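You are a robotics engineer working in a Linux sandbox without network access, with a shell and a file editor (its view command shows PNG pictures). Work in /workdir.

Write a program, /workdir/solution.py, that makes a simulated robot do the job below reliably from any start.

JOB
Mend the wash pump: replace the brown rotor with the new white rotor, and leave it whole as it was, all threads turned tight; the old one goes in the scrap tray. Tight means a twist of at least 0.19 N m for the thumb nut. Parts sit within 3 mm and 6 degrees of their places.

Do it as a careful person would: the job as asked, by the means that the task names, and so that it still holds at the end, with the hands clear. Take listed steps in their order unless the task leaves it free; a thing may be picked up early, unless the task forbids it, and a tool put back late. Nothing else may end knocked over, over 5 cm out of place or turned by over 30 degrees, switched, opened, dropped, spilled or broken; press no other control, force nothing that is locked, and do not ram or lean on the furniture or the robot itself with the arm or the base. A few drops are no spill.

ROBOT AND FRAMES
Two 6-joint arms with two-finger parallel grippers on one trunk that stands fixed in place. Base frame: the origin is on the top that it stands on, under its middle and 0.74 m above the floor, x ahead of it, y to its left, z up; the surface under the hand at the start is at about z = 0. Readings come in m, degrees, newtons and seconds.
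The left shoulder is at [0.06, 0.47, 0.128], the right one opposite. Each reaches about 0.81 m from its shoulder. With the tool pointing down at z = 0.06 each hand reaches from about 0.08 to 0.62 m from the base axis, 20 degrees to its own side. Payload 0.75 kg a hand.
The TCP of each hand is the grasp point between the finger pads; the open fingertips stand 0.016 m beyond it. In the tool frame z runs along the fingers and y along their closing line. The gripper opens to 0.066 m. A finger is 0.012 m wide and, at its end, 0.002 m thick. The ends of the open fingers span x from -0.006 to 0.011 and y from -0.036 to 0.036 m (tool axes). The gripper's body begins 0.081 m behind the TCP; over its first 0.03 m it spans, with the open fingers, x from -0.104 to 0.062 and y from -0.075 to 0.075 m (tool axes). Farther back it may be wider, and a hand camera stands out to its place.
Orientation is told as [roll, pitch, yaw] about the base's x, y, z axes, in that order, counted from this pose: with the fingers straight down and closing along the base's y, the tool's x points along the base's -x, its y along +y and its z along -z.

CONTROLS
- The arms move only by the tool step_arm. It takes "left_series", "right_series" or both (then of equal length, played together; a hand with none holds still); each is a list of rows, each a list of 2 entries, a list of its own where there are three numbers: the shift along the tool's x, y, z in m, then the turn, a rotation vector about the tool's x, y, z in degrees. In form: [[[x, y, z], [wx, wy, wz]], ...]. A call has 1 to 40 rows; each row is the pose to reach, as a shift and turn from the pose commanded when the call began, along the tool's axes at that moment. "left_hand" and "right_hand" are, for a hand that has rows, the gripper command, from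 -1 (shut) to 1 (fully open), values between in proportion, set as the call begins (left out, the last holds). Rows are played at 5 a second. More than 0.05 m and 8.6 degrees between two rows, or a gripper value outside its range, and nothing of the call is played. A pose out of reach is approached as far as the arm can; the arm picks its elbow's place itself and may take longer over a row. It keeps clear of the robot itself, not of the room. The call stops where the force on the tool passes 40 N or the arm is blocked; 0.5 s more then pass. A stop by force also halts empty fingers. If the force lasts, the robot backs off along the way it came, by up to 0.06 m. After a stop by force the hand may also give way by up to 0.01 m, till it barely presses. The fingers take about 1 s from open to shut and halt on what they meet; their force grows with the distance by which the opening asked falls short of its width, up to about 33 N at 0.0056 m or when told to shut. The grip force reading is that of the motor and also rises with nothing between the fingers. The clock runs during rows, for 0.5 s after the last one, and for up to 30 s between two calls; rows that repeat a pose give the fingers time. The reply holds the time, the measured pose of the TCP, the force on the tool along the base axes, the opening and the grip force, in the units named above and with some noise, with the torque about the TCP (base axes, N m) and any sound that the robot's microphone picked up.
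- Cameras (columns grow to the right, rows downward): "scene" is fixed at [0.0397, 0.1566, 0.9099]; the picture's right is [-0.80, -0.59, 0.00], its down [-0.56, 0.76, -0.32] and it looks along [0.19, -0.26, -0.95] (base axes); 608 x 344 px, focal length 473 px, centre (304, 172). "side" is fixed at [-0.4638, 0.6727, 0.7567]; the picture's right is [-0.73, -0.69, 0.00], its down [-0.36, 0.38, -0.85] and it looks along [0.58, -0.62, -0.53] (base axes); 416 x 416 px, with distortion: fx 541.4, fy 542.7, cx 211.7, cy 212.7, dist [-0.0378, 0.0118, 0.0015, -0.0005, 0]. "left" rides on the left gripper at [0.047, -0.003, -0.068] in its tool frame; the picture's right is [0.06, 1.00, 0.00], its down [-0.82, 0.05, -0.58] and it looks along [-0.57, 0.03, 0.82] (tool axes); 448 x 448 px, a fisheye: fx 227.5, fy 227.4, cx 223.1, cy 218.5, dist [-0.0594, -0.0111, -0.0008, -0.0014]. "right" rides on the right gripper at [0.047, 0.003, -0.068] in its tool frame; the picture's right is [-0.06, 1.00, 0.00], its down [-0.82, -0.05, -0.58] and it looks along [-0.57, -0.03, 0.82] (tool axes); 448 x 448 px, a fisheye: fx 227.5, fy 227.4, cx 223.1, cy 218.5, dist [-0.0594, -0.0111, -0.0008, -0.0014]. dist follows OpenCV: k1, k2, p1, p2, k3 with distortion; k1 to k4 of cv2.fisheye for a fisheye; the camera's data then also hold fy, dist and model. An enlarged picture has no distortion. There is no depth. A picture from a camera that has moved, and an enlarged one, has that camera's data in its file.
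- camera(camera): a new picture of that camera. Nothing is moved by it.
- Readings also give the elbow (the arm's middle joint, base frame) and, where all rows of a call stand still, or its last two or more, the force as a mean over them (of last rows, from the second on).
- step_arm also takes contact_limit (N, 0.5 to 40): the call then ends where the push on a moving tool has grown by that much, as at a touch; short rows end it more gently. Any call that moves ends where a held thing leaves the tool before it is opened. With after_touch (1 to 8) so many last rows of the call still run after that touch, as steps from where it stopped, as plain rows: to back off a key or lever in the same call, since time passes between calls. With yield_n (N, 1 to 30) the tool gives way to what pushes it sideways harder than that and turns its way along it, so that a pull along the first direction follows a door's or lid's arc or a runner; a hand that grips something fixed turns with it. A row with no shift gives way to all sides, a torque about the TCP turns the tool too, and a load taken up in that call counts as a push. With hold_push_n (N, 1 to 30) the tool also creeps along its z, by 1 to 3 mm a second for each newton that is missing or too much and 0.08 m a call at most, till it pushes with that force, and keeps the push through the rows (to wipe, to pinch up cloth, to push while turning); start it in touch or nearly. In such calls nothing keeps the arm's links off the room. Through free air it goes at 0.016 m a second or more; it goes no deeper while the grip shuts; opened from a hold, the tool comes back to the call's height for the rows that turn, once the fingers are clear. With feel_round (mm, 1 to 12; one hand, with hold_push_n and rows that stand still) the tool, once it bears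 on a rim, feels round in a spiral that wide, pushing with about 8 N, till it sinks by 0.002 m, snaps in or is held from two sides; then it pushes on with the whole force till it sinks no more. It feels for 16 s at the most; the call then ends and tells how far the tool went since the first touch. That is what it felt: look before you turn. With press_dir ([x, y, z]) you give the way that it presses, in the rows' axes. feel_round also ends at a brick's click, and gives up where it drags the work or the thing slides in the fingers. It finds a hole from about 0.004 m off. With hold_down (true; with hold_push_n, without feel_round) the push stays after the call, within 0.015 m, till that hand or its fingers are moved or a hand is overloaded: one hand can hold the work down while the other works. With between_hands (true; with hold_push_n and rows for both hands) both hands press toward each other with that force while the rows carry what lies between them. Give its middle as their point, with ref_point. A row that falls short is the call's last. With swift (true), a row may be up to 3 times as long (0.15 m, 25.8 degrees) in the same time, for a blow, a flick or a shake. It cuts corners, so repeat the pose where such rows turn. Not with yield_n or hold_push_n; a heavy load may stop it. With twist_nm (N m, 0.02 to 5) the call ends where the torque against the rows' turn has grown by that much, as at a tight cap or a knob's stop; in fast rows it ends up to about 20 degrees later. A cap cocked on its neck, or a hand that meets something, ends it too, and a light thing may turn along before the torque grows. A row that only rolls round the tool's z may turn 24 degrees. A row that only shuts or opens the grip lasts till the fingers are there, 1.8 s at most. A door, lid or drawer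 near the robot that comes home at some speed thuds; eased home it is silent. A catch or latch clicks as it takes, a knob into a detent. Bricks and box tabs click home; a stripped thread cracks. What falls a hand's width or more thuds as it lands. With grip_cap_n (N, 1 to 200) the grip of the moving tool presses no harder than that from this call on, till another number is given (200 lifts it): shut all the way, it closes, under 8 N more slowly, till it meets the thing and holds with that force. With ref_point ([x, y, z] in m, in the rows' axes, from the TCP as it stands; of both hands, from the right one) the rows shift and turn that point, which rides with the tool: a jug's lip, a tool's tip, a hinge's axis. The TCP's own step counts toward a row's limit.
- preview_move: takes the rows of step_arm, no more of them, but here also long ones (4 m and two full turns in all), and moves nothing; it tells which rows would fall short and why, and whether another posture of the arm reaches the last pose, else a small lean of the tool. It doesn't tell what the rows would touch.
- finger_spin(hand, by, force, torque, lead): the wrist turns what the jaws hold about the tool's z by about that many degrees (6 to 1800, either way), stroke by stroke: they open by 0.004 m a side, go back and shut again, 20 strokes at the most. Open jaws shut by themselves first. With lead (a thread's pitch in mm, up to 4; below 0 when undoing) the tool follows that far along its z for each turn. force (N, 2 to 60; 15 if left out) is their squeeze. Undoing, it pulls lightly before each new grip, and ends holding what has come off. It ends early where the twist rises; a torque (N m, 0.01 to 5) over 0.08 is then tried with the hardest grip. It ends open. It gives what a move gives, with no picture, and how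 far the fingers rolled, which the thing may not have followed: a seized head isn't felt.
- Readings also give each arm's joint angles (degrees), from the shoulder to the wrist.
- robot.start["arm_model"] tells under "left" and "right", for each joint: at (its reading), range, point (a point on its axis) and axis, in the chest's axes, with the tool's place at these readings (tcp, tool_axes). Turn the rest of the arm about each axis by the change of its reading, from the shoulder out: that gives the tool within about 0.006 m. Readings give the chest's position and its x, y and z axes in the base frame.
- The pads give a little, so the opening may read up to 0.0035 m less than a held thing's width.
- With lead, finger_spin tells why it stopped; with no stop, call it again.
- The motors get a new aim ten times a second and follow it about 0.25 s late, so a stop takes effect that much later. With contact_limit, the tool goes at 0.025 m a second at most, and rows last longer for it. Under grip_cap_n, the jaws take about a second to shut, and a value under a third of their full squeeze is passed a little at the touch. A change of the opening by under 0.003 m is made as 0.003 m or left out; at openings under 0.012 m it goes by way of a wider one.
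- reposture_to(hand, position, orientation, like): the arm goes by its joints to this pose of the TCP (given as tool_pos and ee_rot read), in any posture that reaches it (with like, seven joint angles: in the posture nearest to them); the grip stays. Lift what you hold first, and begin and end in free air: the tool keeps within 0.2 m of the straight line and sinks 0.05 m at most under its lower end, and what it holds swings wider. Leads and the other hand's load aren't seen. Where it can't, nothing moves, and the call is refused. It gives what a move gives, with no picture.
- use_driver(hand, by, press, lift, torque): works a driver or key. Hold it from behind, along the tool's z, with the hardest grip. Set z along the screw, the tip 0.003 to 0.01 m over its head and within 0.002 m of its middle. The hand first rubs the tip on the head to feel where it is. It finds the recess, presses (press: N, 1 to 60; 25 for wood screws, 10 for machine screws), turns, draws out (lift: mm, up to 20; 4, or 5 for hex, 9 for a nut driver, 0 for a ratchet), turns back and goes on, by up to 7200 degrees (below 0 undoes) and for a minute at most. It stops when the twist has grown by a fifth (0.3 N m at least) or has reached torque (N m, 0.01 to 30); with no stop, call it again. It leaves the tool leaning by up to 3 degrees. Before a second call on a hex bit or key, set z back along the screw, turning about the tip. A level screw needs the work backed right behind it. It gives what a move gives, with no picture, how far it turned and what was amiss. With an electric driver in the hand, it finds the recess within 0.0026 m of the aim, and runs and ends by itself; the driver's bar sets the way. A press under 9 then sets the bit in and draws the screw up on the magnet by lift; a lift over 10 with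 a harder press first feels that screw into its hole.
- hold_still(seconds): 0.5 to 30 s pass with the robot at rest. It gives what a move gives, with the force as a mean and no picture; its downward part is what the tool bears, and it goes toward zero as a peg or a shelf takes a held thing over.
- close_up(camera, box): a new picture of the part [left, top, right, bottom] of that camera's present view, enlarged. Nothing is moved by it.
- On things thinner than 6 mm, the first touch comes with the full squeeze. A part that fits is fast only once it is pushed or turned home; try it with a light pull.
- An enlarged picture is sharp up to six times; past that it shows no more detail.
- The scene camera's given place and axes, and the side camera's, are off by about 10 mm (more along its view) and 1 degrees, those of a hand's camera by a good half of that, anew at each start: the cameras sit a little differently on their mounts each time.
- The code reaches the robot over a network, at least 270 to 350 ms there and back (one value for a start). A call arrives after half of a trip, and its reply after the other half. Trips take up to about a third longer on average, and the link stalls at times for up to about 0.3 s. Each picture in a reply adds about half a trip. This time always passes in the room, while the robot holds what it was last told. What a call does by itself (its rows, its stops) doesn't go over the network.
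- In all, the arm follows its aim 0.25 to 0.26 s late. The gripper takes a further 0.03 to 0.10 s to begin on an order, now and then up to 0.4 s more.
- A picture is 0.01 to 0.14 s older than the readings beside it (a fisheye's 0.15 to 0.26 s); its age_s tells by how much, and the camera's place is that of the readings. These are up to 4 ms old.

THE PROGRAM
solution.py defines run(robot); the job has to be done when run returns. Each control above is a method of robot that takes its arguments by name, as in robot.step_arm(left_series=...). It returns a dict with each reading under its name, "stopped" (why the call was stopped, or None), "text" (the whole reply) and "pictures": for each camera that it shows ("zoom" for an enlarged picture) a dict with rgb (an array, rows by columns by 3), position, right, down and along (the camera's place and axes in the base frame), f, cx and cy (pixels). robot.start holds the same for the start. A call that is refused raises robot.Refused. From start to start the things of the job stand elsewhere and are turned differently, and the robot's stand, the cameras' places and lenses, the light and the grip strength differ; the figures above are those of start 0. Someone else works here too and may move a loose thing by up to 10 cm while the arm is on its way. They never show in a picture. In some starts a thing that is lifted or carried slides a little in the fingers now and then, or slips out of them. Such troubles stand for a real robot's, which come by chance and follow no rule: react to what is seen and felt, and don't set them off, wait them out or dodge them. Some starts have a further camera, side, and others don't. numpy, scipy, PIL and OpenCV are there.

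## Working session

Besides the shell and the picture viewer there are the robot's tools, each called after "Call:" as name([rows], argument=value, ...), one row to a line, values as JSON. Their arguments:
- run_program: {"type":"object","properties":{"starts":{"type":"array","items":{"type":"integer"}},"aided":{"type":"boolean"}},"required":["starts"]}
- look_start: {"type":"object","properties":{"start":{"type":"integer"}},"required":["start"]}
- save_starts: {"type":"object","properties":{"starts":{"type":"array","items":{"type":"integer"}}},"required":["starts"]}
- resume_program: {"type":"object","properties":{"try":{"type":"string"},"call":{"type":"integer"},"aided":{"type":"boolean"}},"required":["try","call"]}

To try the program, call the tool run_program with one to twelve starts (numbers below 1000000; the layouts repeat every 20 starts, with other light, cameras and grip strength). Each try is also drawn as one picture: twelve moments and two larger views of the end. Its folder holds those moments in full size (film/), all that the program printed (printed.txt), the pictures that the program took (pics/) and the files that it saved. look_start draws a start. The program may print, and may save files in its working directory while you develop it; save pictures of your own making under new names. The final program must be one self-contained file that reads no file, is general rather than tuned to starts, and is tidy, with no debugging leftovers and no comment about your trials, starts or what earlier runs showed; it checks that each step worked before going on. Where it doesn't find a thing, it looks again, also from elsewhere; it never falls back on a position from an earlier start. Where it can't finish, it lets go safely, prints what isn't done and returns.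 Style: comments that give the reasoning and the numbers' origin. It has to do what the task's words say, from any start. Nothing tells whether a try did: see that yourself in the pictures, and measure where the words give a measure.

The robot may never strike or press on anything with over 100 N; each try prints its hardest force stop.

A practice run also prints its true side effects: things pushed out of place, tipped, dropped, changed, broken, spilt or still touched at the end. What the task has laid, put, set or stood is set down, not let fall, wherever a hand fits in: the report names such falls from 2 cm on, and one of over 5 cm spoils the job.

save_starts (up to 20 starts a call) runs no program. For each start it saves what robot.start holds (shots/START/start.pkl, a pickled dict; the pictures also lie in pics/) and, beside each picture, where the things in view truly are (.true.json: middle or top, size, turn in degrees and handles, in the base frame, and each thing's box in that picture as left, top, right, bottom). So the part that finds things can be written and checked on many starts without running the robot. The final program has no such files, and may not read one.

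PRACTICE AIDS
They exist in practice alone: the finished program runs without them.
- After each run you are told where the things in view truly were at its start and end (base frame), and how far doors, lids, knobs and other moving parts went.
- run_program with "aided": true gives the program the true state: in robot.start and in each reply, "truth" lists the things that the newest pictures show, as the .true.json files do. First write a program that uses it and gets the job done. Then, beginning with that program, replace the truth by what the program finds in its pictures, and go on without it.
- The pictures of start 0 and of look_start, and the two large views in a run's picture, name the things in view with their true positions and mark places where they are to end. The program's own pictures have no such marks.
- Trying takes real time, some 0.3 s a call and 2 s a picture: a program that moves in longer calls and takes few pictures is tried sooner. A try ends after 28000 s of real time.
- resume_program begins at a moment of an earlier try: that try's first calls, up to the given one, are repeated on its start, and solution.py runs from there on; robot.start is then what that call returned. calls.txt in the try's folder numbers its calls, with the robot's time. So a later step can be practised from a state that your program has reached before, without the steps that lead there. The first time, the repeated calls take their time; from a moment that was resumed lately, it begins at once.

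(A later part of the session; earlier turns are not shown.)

```bash
cd /workdir && ls; ls -d runs/* | tail -40; cat dev/job.py; cat dev/b.sh; cat dev/rig3.py; cat dev/exp_slip.py
```

```text
dev
pics
runs
shots
solution.py
src
start0
summ.py
runs/016_start5
runs/016_start7
runs/016_start9
runs/017_start0
runs/017_start1
runs/017_start11
runs/017_start13
runs/017_start15
runs/017_start16
runs/017_start17
runs/017_start2
runs/017_start3
runs/017_start4
runs/017_start6
runs/017_start8
runs/018_start20
runs/018_start21
runs/018_start22
runs/018_start23
runs/018_start24
runs/018_start26
runs/018_start28
runs/018_start29
runs/018_start31
runs/018_start33
runs/018_start36
runs/018_start37
runs/019_start16
runs/020_start40
runs/020_start41
runs/020_start42
runs/020_start45
runs/020_start47
runs/020_start50
runs/020_start51
runs/020_start52
runs/020_start54
runs/020_start55
runs/020_start56
runs/020_start59
exec(open('/workdir/dev/tools.py').read())
import io,zlib,base64
from types import SimpleNamespace as NS
def restore(run,step):
    S,F=pickle.load(open(rundir(run)+'/snaps.pkl','rb')); i,call,text=[s for s in S if s[0]==step][0]
    LOG=getlog(run); job=Repair(NS(start=LOG[0][2]))
    class U(pickle.Unpickler):
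        def persistent_load(s,i): return job.link if i=='link' else None if i=='none' else globals()[i]
    job.__dict__.update(U(io.BytesIO(zlib.decompress(base64.b64decode(text)))).load())
    job.link.readings=[r for _,_,r in LOG[:call-S[0][1]+1] if 'left_tool_pos' in r][-1]
    return job,LOG
def benchmap(job,k=3):
    b=job.bench; im=np.zeros(b.bare.shape+(3,),np.uint8); im[b.bare]=(120,120,120); im[b.clutter]=(0,0,200); im[b.heights>0]=(0,140,255)
    for t in b.known():
        d=distances(carry(inverse(t.pose),GRID.reshape(-1,3)+[0,0,t.solids[0][5]+1]),t.solids).reshape(b.bare.shape); im[d<0]=(255,100,0)
    return cv2.resize(im[::-1,::-1],None,fx=k,fy=k,interpolation=cv2.INTER_NEAREST)
cd /workdir; (cat src/*.py; echo "TRACE='calibrate search identify plan_righting lift park seat scrap back_off'.split()"; cat dev/rig3.py $1 $2) > solution.py; python -c "import ast;ast.parse(open('solution.py').read())"


# ---- development rig ----
import pickle,time,traceback
np.set_printoptions(precision=2,suppress=True,linewidth=200)
LOG=[]; FITS=[]
_call=Link.call
def _logged(self,name,**k):
    if not LOG: LOG.append(('start',{},self.robot.start))
    t=time.time(); r=_call(self,name,**k); LOG.append((name,k,dict(r,real=time.time()-t)))
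    if r.get('stopped'): note('STOP',name,r['stopped'])
    for l in r['text'].split('\n'):
        if 'sound' in l or 'heard' in l: note('SOUND',l)
    return r
Link.call=_logged
import sys
NOTES=open('notes.txt','w')
_print=print
def print(*a,**k): _print(*a,file=NOTES,flush=True); _print(*a) if not str(a[0]).startswith('#') else None
def note(*a): print(f'#{len(LOG)-1}',*[np.round(x,2) if isinstance(x,(float,np.floating)) else x for x in a])
_picture=Arm.picture
def _pic(self,points=None):
    p=_picture(self,points); p.n=len(LOG)-1; LOG[-1][2]['note']=dict(camera=p.pose,mount=self.mount(),width=self.width,side=self.side,grey=self.grey,fits=[]); return p
Arm.picture=_pic
_fit=Crew.fit
def _f(self,arm,picture,thing,guess,*a,**k):
    f=_fit(self,arm,picture,thing,guess,*a,**k)
    if hasattr(f,'rows'): LOG[picture.n][2]['note']['fits'].append(dict(name=thing.name,view=f.view,rows=f.rows,matched=f.matched,share=f.share,pose=f.pose,guess=guess,plate=self.plate.pose,held=arm.held is thing))
    return f
Crew.fit=_f
def _trace(cls,name):
    f=getattr(cls,name)
    def g(self,*a,**k):
        note(f't={self.link.readings["clock"]:.0f}',name,*[getattr(x,'name',getattr(x,'side','')) for x in a]); return f(self,*a,**k)
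    setattr(cls,name,g)
for _n in TRACE: _trace(Repair,_n)
_init=Repair.__init__
def _i(self,robot): _init(self,robot); JOB.append(self)
JOB=[]; Repair.__init__=_i
_run=run
def run(robot):
    t=time.time()
    try: _run(robot)
    finally:
        print('real',round(time.time()-t),'cpu',round(time.process_time()))
        b=JOB[0].bench; LOG[0][2]['bench']=dict(bare=b.bare,clutter=b.clutter,heights=b.heights)
        pickle.dump(LOG,open('log.pkl','wb'))

# snapshots
import io,zlib,base64
class _P(pickle.Pickler):
    def persistent_id(s,o):
        if isinstance(o,type) and globals().get(o.__name__) is o and o.__name__!='partial' and o.__module__==Link.__module__: return o.__name__
        if isinstance(o,Link): return 'link'
        if isinstance(o,np.ndarray) and o.shape==(448,448,3) or isinstance(o,np.ndarray) and o.shape==(448,448,4): return 'none'
def _snap(job):
    b=io.BytesIO(); _P(b).dump(job.__dict__); return base64.b64encode(zlib.compress(b.getvalue())).decode()
def _restore(job,text):
    class U(pickle.Unpickler):
        def persistent_load(s,i): return job.link if i=='link' else None if i=='none' else globals()[i]
    job.__dict__.update(U(io.BytesIO(zlib.decompress(base64.b64decode(text)))).load())
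SNAPS=[]; RESUME=None; STOP=None; OFFSET=0
_steps=Repair.steps
def _st(self):
    first=0
    if RESUME:
        first=RESUME[0]; _restore(self,RESUME[1]); now=self.link.readings
        for k,r in SINCE:
            self.link.readings=r; arm=self.left if 'left_series' in k else self.right; row=k[arm.side+'_series'][-1]
            arm.aim=arm.reported() if r['stopped'] else arm.aim@nudge(np.r_[1000*np.array(row[0]),row[1]])
        self.link.readings=now
        if 'experiment' in globals(): return [('experiment',lambda:experiment(self) or True)]
    def wrap(i,name,f):
        def g():
            if not SNAPS or SNAPS[-1][0]!=i: SNAPS.append((i,OFFSET+max(0,len(LOG)-1),_snap(self))); note(f't={self.link.readings["clock"]:.0f} STEP {i}',name)
            return f()
        return g
    return [(name,wrap(i,name,f)) for i,(name,f) in enumerate(_steps(self))][first:STOP]
Repair.steps=_st
_run2=run
def run(robot):
    if RESUME:
        st=dict(robot.start if 'left_tool_pos' in robot.start else robot.hold_still(seconds=0.5)); st.update(FIRST); 
        class R:
            start=st; Refused=robot.Refused
            def __getattr__(s,n): return getattr(robot,n)
        r=R()
    try: _run2(r if RESUME else robot)
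    finally: pickle.dump((SNAPS,{k:LOG[0][2][k] for k in ('pictures','arm_model','chest position')}),open('snaps.pkl','wb'))

def true(name,near=None):
    for _,_,r in LOG[::-1]:
        t=r.get('truth')
        if t:
            T=[x for x in (t['things'] if isinstance(t,dict) else t) if name in x['name'] and 'centre' in x]
            if near is not None: T=[x for x in T if abs(1000*x['centre'][1]-near)<30]
            if T: return f"{np.rint(1000*np.array(T[0]['centre'])).astype(int)} y{T[0]['yaw']:.0f} t{T[0]['tilt']}"

# ---- experiment: let parts slip ----
SL=dict(rng=None,n=0)
def _let_go(arm,why):
    part=arm.held; arm.held=None; arm.fingers(min(66,arm.width+25)); arm.link.call('hold_still',seconds=1.0); arm.fingers(0); arm.held=part
    note('INJECT',part.name,why,part.middle,arm.width)
    if arm.width<2*part.radius-8: raise Trouble('injected slip '+part.name+why)
_lift=Repair.lift
def _lift2(self,arm,part):
    if SL['rng'] is None:
        SL['rng']=r=np.random.default_rng(int(self.link.robot.start['pictures']['left']['rgb'].astype(np.int64).sum()))
        keys=[(n,w) for n in ('first thumb nut','second thumb nut','housing','diffuser ring') for w in (0,1)]+[('brown rotor',0),('white rotor',0)]
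        p=np.array([1,1,1,1,1,1,1,1,2,2.]); SL['plan']={keys[k]:r.choice(['top','carry'],p=[.4,.6]) for k in r.choice(10,NSLIP,False,p/p.sum())}; note('PLAN',SL['plan'])
    r=SL['rng']; back=int(self.tray is not None and not isinstance(part,Rotor)); how=SL['plan'].pop((part.name,back),None)
    _lift(self,arm,part)
    if how=='carry':
        t=raised(arm.tool,45); arm.move(t); way=unit((self.plate.pose[:3,3]-t[:3,3] if not self.on_pump(part) else arm.shoulder-t[:3,3])*(1,1,0))
        arm.move(shifted(t,way*r.uniform(15,70)))
    if how: _let_go(arm,how)
Repair.lift=_lift2
NSLIP=3
```

```bash
cd /workdir && cat dev/mock.py; cat dev/m2.py; cat dev/ed.py; cat dev/t19.py; cat dev/t22.py
```

```text
# kinematic dry run with mocked vision: tests the planning and the recovery logic
exec(open('/workdir/dev/tools.py').read())
import traceback,time,io,contextlib
from types import SimpleNamespace as NS
from multiprocessing import Pool
W=None
def note(*a): pass
class World:
    class Refused(Exception): pass
    def __init__(s,layout,seed,p):
        s.rng=np.random.default_rng(seed); s.p=p; s.log=[]; s.calls=0; s.clock=0; s.drops=0; s.hits={}
        s.start=pickle.load(open(f'/workdir/shots/{layout}/start.pkl','rb')); T={}
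        for f in glob.glob(f'/workdir/shots/{layout}/pics/*.true.json'):
            for x in json.load(open(f))['things']: T[x['name']]=x
        T.setdefault('leaflet',dict(centre=[0.52,0.15,0],yaw=-90))
        c=lambda n:1000*np.array(T[n]['centre'])*(1,1,0)
        P=upright(c('pump motor')+(14,0,0))
        s.plate,s.motor=Plate('plate',P),Motor('motor',P); s.mast=Mast('mast',np.eye(4))
        s.leaflet=Leaflet('leaflet',upright(c('leaflet'),T['leaflet']['yaw']+90)@pose((-96.5,0,0)))
        s.trueleaf=Thing('leaflet',s.leaflet.pose); s.trueleaf.solids=[(x+15,-190,x+15,190,15,0,min(2*x,265)) for x in range(2,190,6)]
        s.tray=Thing('tray',upright(c('scrap tray'),T['scrap tray']['yaw'])); s.tray.solids=[(-73,y,73,y,2,0,30) for y in (-53,53)]+[(x,-53,x,53,2,0,30) for x in (-73,73)]
        s.parts={p.name:p for p in [Nut('first thumb nut',P@pose((0,52,90))),Nut('second thumb nut',P@pose((0,-52,90))),Housing('housing',P@pose((0,0,58))),Ring('diffuser ring',P@pose((0,0,58))),Rotor('brown rotor'),Rotor('white rotor')]}
        s.parts['brown rotor'].pose=P@pose((0,0,32)); s.parts['white rotor'].pose=upright(c('white rotor'))
        s.bench=Bench([s.plate,s.motor,s.mast,s.trueleaf,s.tray]+list(s.parts.values()))
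        s.arms={}
        for side in('left','right'):
            ch=Chain(s.start,side); q=np.array(s.start[side+'_joint angles'])[Chain.JOINTS]
            s.arms[side]=NS(chain=ch,q=q,tool=ch.solve(q)[0],width=66.,held=None,shoulder=ch.points[1],side=side)
        s.start.update(s.reply())
    def say(s,*a): s.log.append(f'{s.calls} '+' '.join(str(x) for x in a))
    def reply(s,stopped=None,text=''):
        r=dict(stopped=stopped,text=text,clock=s.clock)
        for side,a in s.arms.items():
            r.update({side+'_tool_pos':a.tool[:3,3]/1000,side+'_ee_rot':Rotation.from_matrix(a.tool[:3,:3]@FINGERS_DOWN).as_euler('xyz',degrees=True),side+'_joint angles':np.insert(a.q,2,0),side+'_width':a.width/1000,side+'_torque':[0,0,getattr(a,'twist',0.1)]})
        return r
    def stud(s,p):
        l=carry(inverse(s.plate.pose),p.pose[:3,3]); return isinstance(p,Nut) and min(length(l[:2]-(0,y)) for y in STUDS)<2 and l[2]<97
    def rest(s,p,xy,tilt,yaw):
        if isinstance(p,Housing) and tilt==90: axes=turn([0,0,yaw])@turn([0,-90,0])
        elif isinstance(p,Housing) and tilt==120: axes=turn([0,0,yaw])@turn([0,s.rng.choice([-120,120]),0])
        else: axes=turn([0,0,yaw])@turn([tilt,0,0])
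        l=carry(inverse(s.tray.pose),np.r_[xy,0]); z=4*(abs(l[0])<73 and abs(l[1])<53)
        p.pose=pose(np.r_[xy-axes[:2,2]*p.height/2,z-(p.skin()@axes[2]).min()],axes)
    def free(s,p): return all(distances(carry(inverse(t.pose),carry(p.pose,p.skin(-0.3))),t.solids).min()>0 for t in s.bench.things if t is not p) and distances(carry(inverse(s.plate.pose),p.middle[None]*(1,1,0)),s.plate.solids)[0]>0
    def fall(s,p):
        at=p.middle[:2]; s.drops+=1
        for k in range(500):
            s.rest(p,at+s.rng.normal(0,45+k/4,2),s.rng.choice(p.rests),s.rng.uniform(0,360))
            if s.free(p): break
        s.say('DROP',p.name,p.middle.round(),round(tilt_of(p.pose)))
    def step_arm(s,**k):
        s.calls+=1; side='left' if 'left_series' in k else 'right'; a=s.arms[side]; rows=k[side+'_series']; text=''
        assert 1<=len(rows)<=40
        where=[f.name for f in traceback.extract_stack() if f.filename.endswith(('60_job.py','70_mend.py')) and f.name not in('run','persist','move_part','put')]
        if side+'_hand' in k:
            w=33*(k[side+'_hand']+1)
            if w==0 and not a.held:
                a.width=0
                for p in s.parts.values():
                    l=carry(inverse(a.tool)@p.pose,(0,0,p.waist+4))
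                    if length(l[:2])<12 and -8<l[2]<16: a.held=p; p.grip=inverse(a.tool)@p.pose; a.width=2*p.radius-0.8; a.z0=a.tool[2,3]; a.slip=s.rng.random()<s.p and s.drops<3; break
            elif w>0:
                a.width=w; p=a.held; a.held=None
                if p is not None and p.pose[2,3]<28 or p is not None and tilt_of(p.pose)>10:
                    t=tilt_of(p.pose); low=carry(p.pose,p.skin())[:,2].min(); n=min(p.rests,key=lambda r:abs(r-t)+(0 if r else 15))
                    if low>12: s.say('LET FALL',p.name,low)
                    yaw=yaw_of(p.pose) if t<10 else np.degrees(np.arctan2(p.pose[0,2],-p.pose[1,2]))
                    if isinstance(p,Housing) and n: yaw=yaw_of(p.pose)
                    s.rest(p,p.middle[:2],n,yaw); s.say('set',p.name,p.middle.round(),round(t),'->',n)
                elif p is not None and not s.stud(p): p.pose[2,3]=max(p.pose[2,3],p.seat)
        t0=a.tool; last=np.eye(4)
        for i,(sh,ro) in enumerate(rows):
            n=nudge(np.r_[1000*np.array(sh),ro]); d=six_of(inverse(last)@n); last=n; s.clock+=0.2
            if length(d[:3])>50 or length(d[3:])>(24 if length(d[3:5])<1e-6 else 8.6): raise s.Refused(f'row {d}')
            q,miss=a.chain.angles_for(t0@n,a.q)
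            if miss>0.5: text='out of reach'; s.hits['reach '+'>'.join(where)]=miss
            old=a.tool; a.q=q; a.tool=a.chain.solve(q)[0]; p=a.held
            if p is not None and s.stud(p) and where[-1] in('stroke','tighten'):
                z=p.pose[2,3]-d[5]/360; a.twist=0.1+max(0,90-z)*360*0.012; p.pose[2,3]=min(z,96); p.grip=inverse(a.tool)@p.pose
                if z<90-0.03 and 'twist_nm' in k: return s.reply('twist')
            elif p is not None:
                p.pose=a.tool@p.grip
                if a.slip and a.tool[2,3]>a.z0+20: a.held=None; a.width=0; s.fall(p); return s.reply('held thing left the tool')
            if length(d)>4 or i==len(rows)-1:
                for t in s.bench.things:
                    if t is p or t not in(s.mast,s.trueleaf) and a.tool[2,3]>190: continue
                    load=carry(p.grip,p.skin()) if p is not None and where[-1] in('travel',) else None
                    r=Bench.room(NS(heights=s.bench.heights,known=lambda ig:[t]),a,a.tool,a.width,(),load)
                    if r<-4.5: key=f'hit {t.name} '+'>'.join(where); s.hits[key]=min(r,s.hits.get(key,0))
        return s.reply(None,text)
    def truemap(s):
        m=np.zeros(GRID.shape[:2],bool)
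        l=carry(inverse(s.tray.pose),GRID); m|=(np.abs(l[...,0])<78)&(np.abs(l[...,1])<58)
        for t in s.bench.things:
            near=np.linalg.norm(GRID-t.pose[:3,3]*(1,1,0),axis=-1)<t.span+60
            for z in(4,12,25): m[near]|=distances(carry(inverse(t.pose),GRID[near]+z*UP),t.solids)<1
        return m
def _picture(self,points=None): W.calls+=1; return NS(pose=self.tool@self.mount())
Arm.picture=_picture
def _sight(self,arm,thing,slack,reach=25,depths=(0,),least=0.5):
    W.calls+=1; t=W.parts.get(thing.name)
    if t is None: return True
    if length(t.middle-thing.middle)>15 or t.pose[:3,2]@thing.pose[:3,2]<0.9: return False
    thing.pose=t.pose.copy(); return True
Crew.sight=_sight
def _see_plate(self,arm,guess=None): W.calls+=1; arm.learnt=True; return True
Crew.see_plate=_see_plate
def _scene(self): self.leaflet.pose=W.leaflet.pose; return NS(pose=pose((40,150,910)))
Crew.scene_picture=_scene
best_fit=lambda *a,**k:NS(share=1,view=a[2])
find_pump=lambda p:W.plate.pose
find_tray=lambda p:W.tray.pose[:3,3]+4*UP if length((p.pose-W.tray.pose)[:2,3])<0.8*p.pose[2,3] else None
def _survey(self,picture):
    eye=picture.pose[:3,3]; seen=np.linalg.norm(GRID-eye,axis=-1)<1.45*eye[2]; plain=~W.truemap()
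    shown=~self.hides(GRID[seen],eye,margin=5)
    self.bare[seen],self.clutter[seen]=shown&plain[seen],shown&~plain[seen]
    self.heights=30.0*cv2.morphologyEx(self.clutter.astype(np.uint8),cv2.MORPH_OPEN,np.ones((2,2),np.uint8))
Bench.survey=_survey
def spots_like(picture,part,tops):
    c=carry(W.parts[part.name].pose,part.heart*UP); c[2]=part.heart
    return c[None] if length((picture.pose[:3,3]-c)[:2])<(0.9 if picture.pose[2,3]>250 else 1.5)*picture.pose[2,3] else np.zeros((0,3))
likely_poses=lambda picture,part,spot,sup:[W.parts[part.name].pose]
def _judge(self,arm,picture,part,guesses):
    t=W.parts[part.name]; return [NS(pose=t.pose.copy(),share=float(length((g-t.pose)[:3,3])<12),colour=1,worth=1) for g in guesses]
Repair.judge=_judge
import functools
_hp=hand_points; _hpc=functools.lru_cache(None)(_hp); hand_points=lambda w:_hpc(round(w))
WIGGLE=WIGGLE[-8:]*0
def one(a):
    global W
    W=World(*a); t=time.process_time(); out=io.StringIO()
    class O:
        def write(s,x): x.strip() and W.say('>>',x)
    with contextlib.redirect_stdout(O()):
        try: run(W)
        except Exception: W.say(traceback.format_exc())
    ok='mended' in W.log[-1]
    L=W.log if (not ok or V) else [l for l in W.log if 'DROP' in l or '>>' in l and 'slipped' not in l and 'left the tool' not in l and 'mended' not in l]
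    return f'== {a} {"ok" if ok else "FAIL"} calls {W.calls} cpu {time.process_time()-t:.0f}\n'+''.join('   '+l+'\n' for l in L)+''.join(f'   !! {k} {v:.1f}\n' for k,v in W.hits.items())
if __name__=='__main__':
    p=float(sys.argv[1]); seed=int(sys.argv[2]); L=[int(x) for x in sys.argv[3:]] or range(20); V=len(L)<3
    for r in Pool(2).imap(one,[(l,seed*100+l,p) for l in L]): print(r,end='',flush=True)
exec(open('/workdir/dev/mock.py').read().split("if __name__")[0])
V=True
_tr=Crew.travel
def tr(self,arm,target):
    try: _tr(self,arm,target)
    except Trouble as e:
        W.say('TRAVEL',arm.side,six_of(arm.tool).round(),round(arm.wound(arm.tool)),round(self.room(arm,arm.tool),1),'->',target[:3,3].round(),round(arm.wound(target)),round(tilt_of(target)),round(self.room(arm,target),1),[f.name for f in traceback.extract_stack()][-6:],arm.held and arm.held.name, 'plate',self.plate.pose[:3,3],'wr',self.new_rotor.pose[:3,3] if self.new_rotor.pose is not None else None)
        b=self.bench; pickle.dump((arm.tool,target),open('/tmp/tr.pkl','wb'))
        for t in b.known([arm.held]):
            W.say('   ',t.name,[round(Bench.room(NS(heights=b.heights,known=lambda ig:[t]),arm,raised(x,h),arm.width,(),None)) for x in (arm.tool,target) for h in (0,30,60,100,150)])
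        raise
Crew.travel=tr
print(one((int(sys.argv[1]),int(sys.argv[2])*100+int(sys.argv[1]),float(sys.argv[3]))))
def sub(f,a,b,n=1):
    f='/workdir/'+f; s=open(f).read(); assert s.count(a)>=1,(f,a); open(f,'w').write(s.replace(a,b) if n==0 else s.replace(a,b,n))
def between(f,a,b,new):
    f='/workdir/'+f; s=open(f).read(); i=s.index(a); j=s.index(b,i) if b else len(s); open(f,'w').write(s[:i]+new+s[j:])
exec(open('/workdir/dev/t11.py').read().split('def one(i)')[0])
K=220 if len(sys.argv)<2 else 500
def one(i):
    x=D[i]; c,part=crew_for(x); t=time.process_time(); c.mast=c.leaflet=None
    true=1000*np.array(x['last']['centre'])+(x['plate'][:3,3]-(1000*np.array(x['true_motor']['centre'])+(14,0,0)))*(1,1,0)
    rank=[]
    for n in (x['wide'],x['pics'][0]):
        S=Repair.spots(c,dp(x,n),part); d=[length((s-true)[:2]) for s in S]; k=[j for j in range(len(S)) if d[j]<40]; rank.append(f"{k[0] if k else '-'}/{len(S)}")
    m=x['pics'][0]; z=dp(x,m+1); s=S[k[0]] if k else true
    G=likely_poses(z,part,s,np.unique([0,s[2]-part.heart]) if k else np.array([0.]))
    firsts=sorted([f for f in Repair.judge(c,arm_of(z),z,part,G) if f.share>0.4 and f.colour>0.25],key=lambda f:-f.worth)
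    firsts=[firsts[k] for k in part.distinct([f.pose for f in firsts],4)]
    z2=dp(x,x['pics'][min(1,len(x['pics'])-1)]+1)
    seconds=Repair.judge(c,arm_of(z2),z2,part,[f.pose for f in firsts])
    P=sorted(zip(firsts,seconds),key=lambda p:-p[0].worth-p[1].worth)
    out=f"{i:2d} {x['name'][:14]:14s} t{x['last']['tilt']:3d} {time.process_time()-t:4.1f}s {rank} "+' | '.join(f"t{tilt_of(a.pose):3.0f}/{tilt_of(b.pose):3.0f} {a.share:.2f}/{b.share:.2f} c{a.colour:.2f}/{b.colour:.2f} {a.worth+b.worth:3.0f}" for a,b in P[:2])+(f"  d{carry(P[0][1].pose,(0,0,part.height/2))-true}" if P else '')
    return out,[draw(z,[p[0] for p in P[:1]],k=K/z.size[0],tag=i),draw(z2,[p[1] for p in P[:1]],k=K/z2.size[0],tag=i)]
if __name__=='__main__':
    ids=[int(a) for a in sys.argv[1:]] or range(len(D))
    R=Pool(2).map(one,ids,1)
    for o,_ in R: print(o)
    sheet([im for _,I in R for im in I],4 if len(ids)<17 else 10)
exec(open('/workdir/dev/job.py').read())
# wide pictures with spots: run step partname calls...
d=sys.argv[1]; job,LOG=restore(d,int(sys.argv[2])); part=[p for p in job.bench.things if sys.argv[3] in p.name][0]; I=[]
if part.pose is not None: part.lose()
def wide(n):
    r=LOG[n][2]; data=list(r['pictures'].values())[0]
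    if 'note' not in r: return Picture(data,bench_grey(data['rgb']))
    p=Picture(data,r['note']['grey']); p.pose=r['note']['camera']; p.hand=(r['note']['mount'],r['note']['width']); return p
for n in map(int,sys.argv[4:]):
    p=wide(n); S=job.spots(p,part); k=800/p.size[0]; im=draw(p,k=k,tag=n)
    w=cv2.resize(p.tint(part.tints[0]),im.shape[1::-1])>0.5; im[w]=(im[w]*[1,0.6,1]).astype(np.uint8)
    for j,u in enumerate(p.pixels(carry(inverse(p.pose),S))*k): cv2.circle(im,tuple(u.astype(int)),14,(0,0,255),1); cv2.putText(im,str(j),tuple((u+14).astype(int)),0,0.6,(0,0,255),2)
    print(n,S[:6].tolist()); I.append(im)
sheet(I,2)
```

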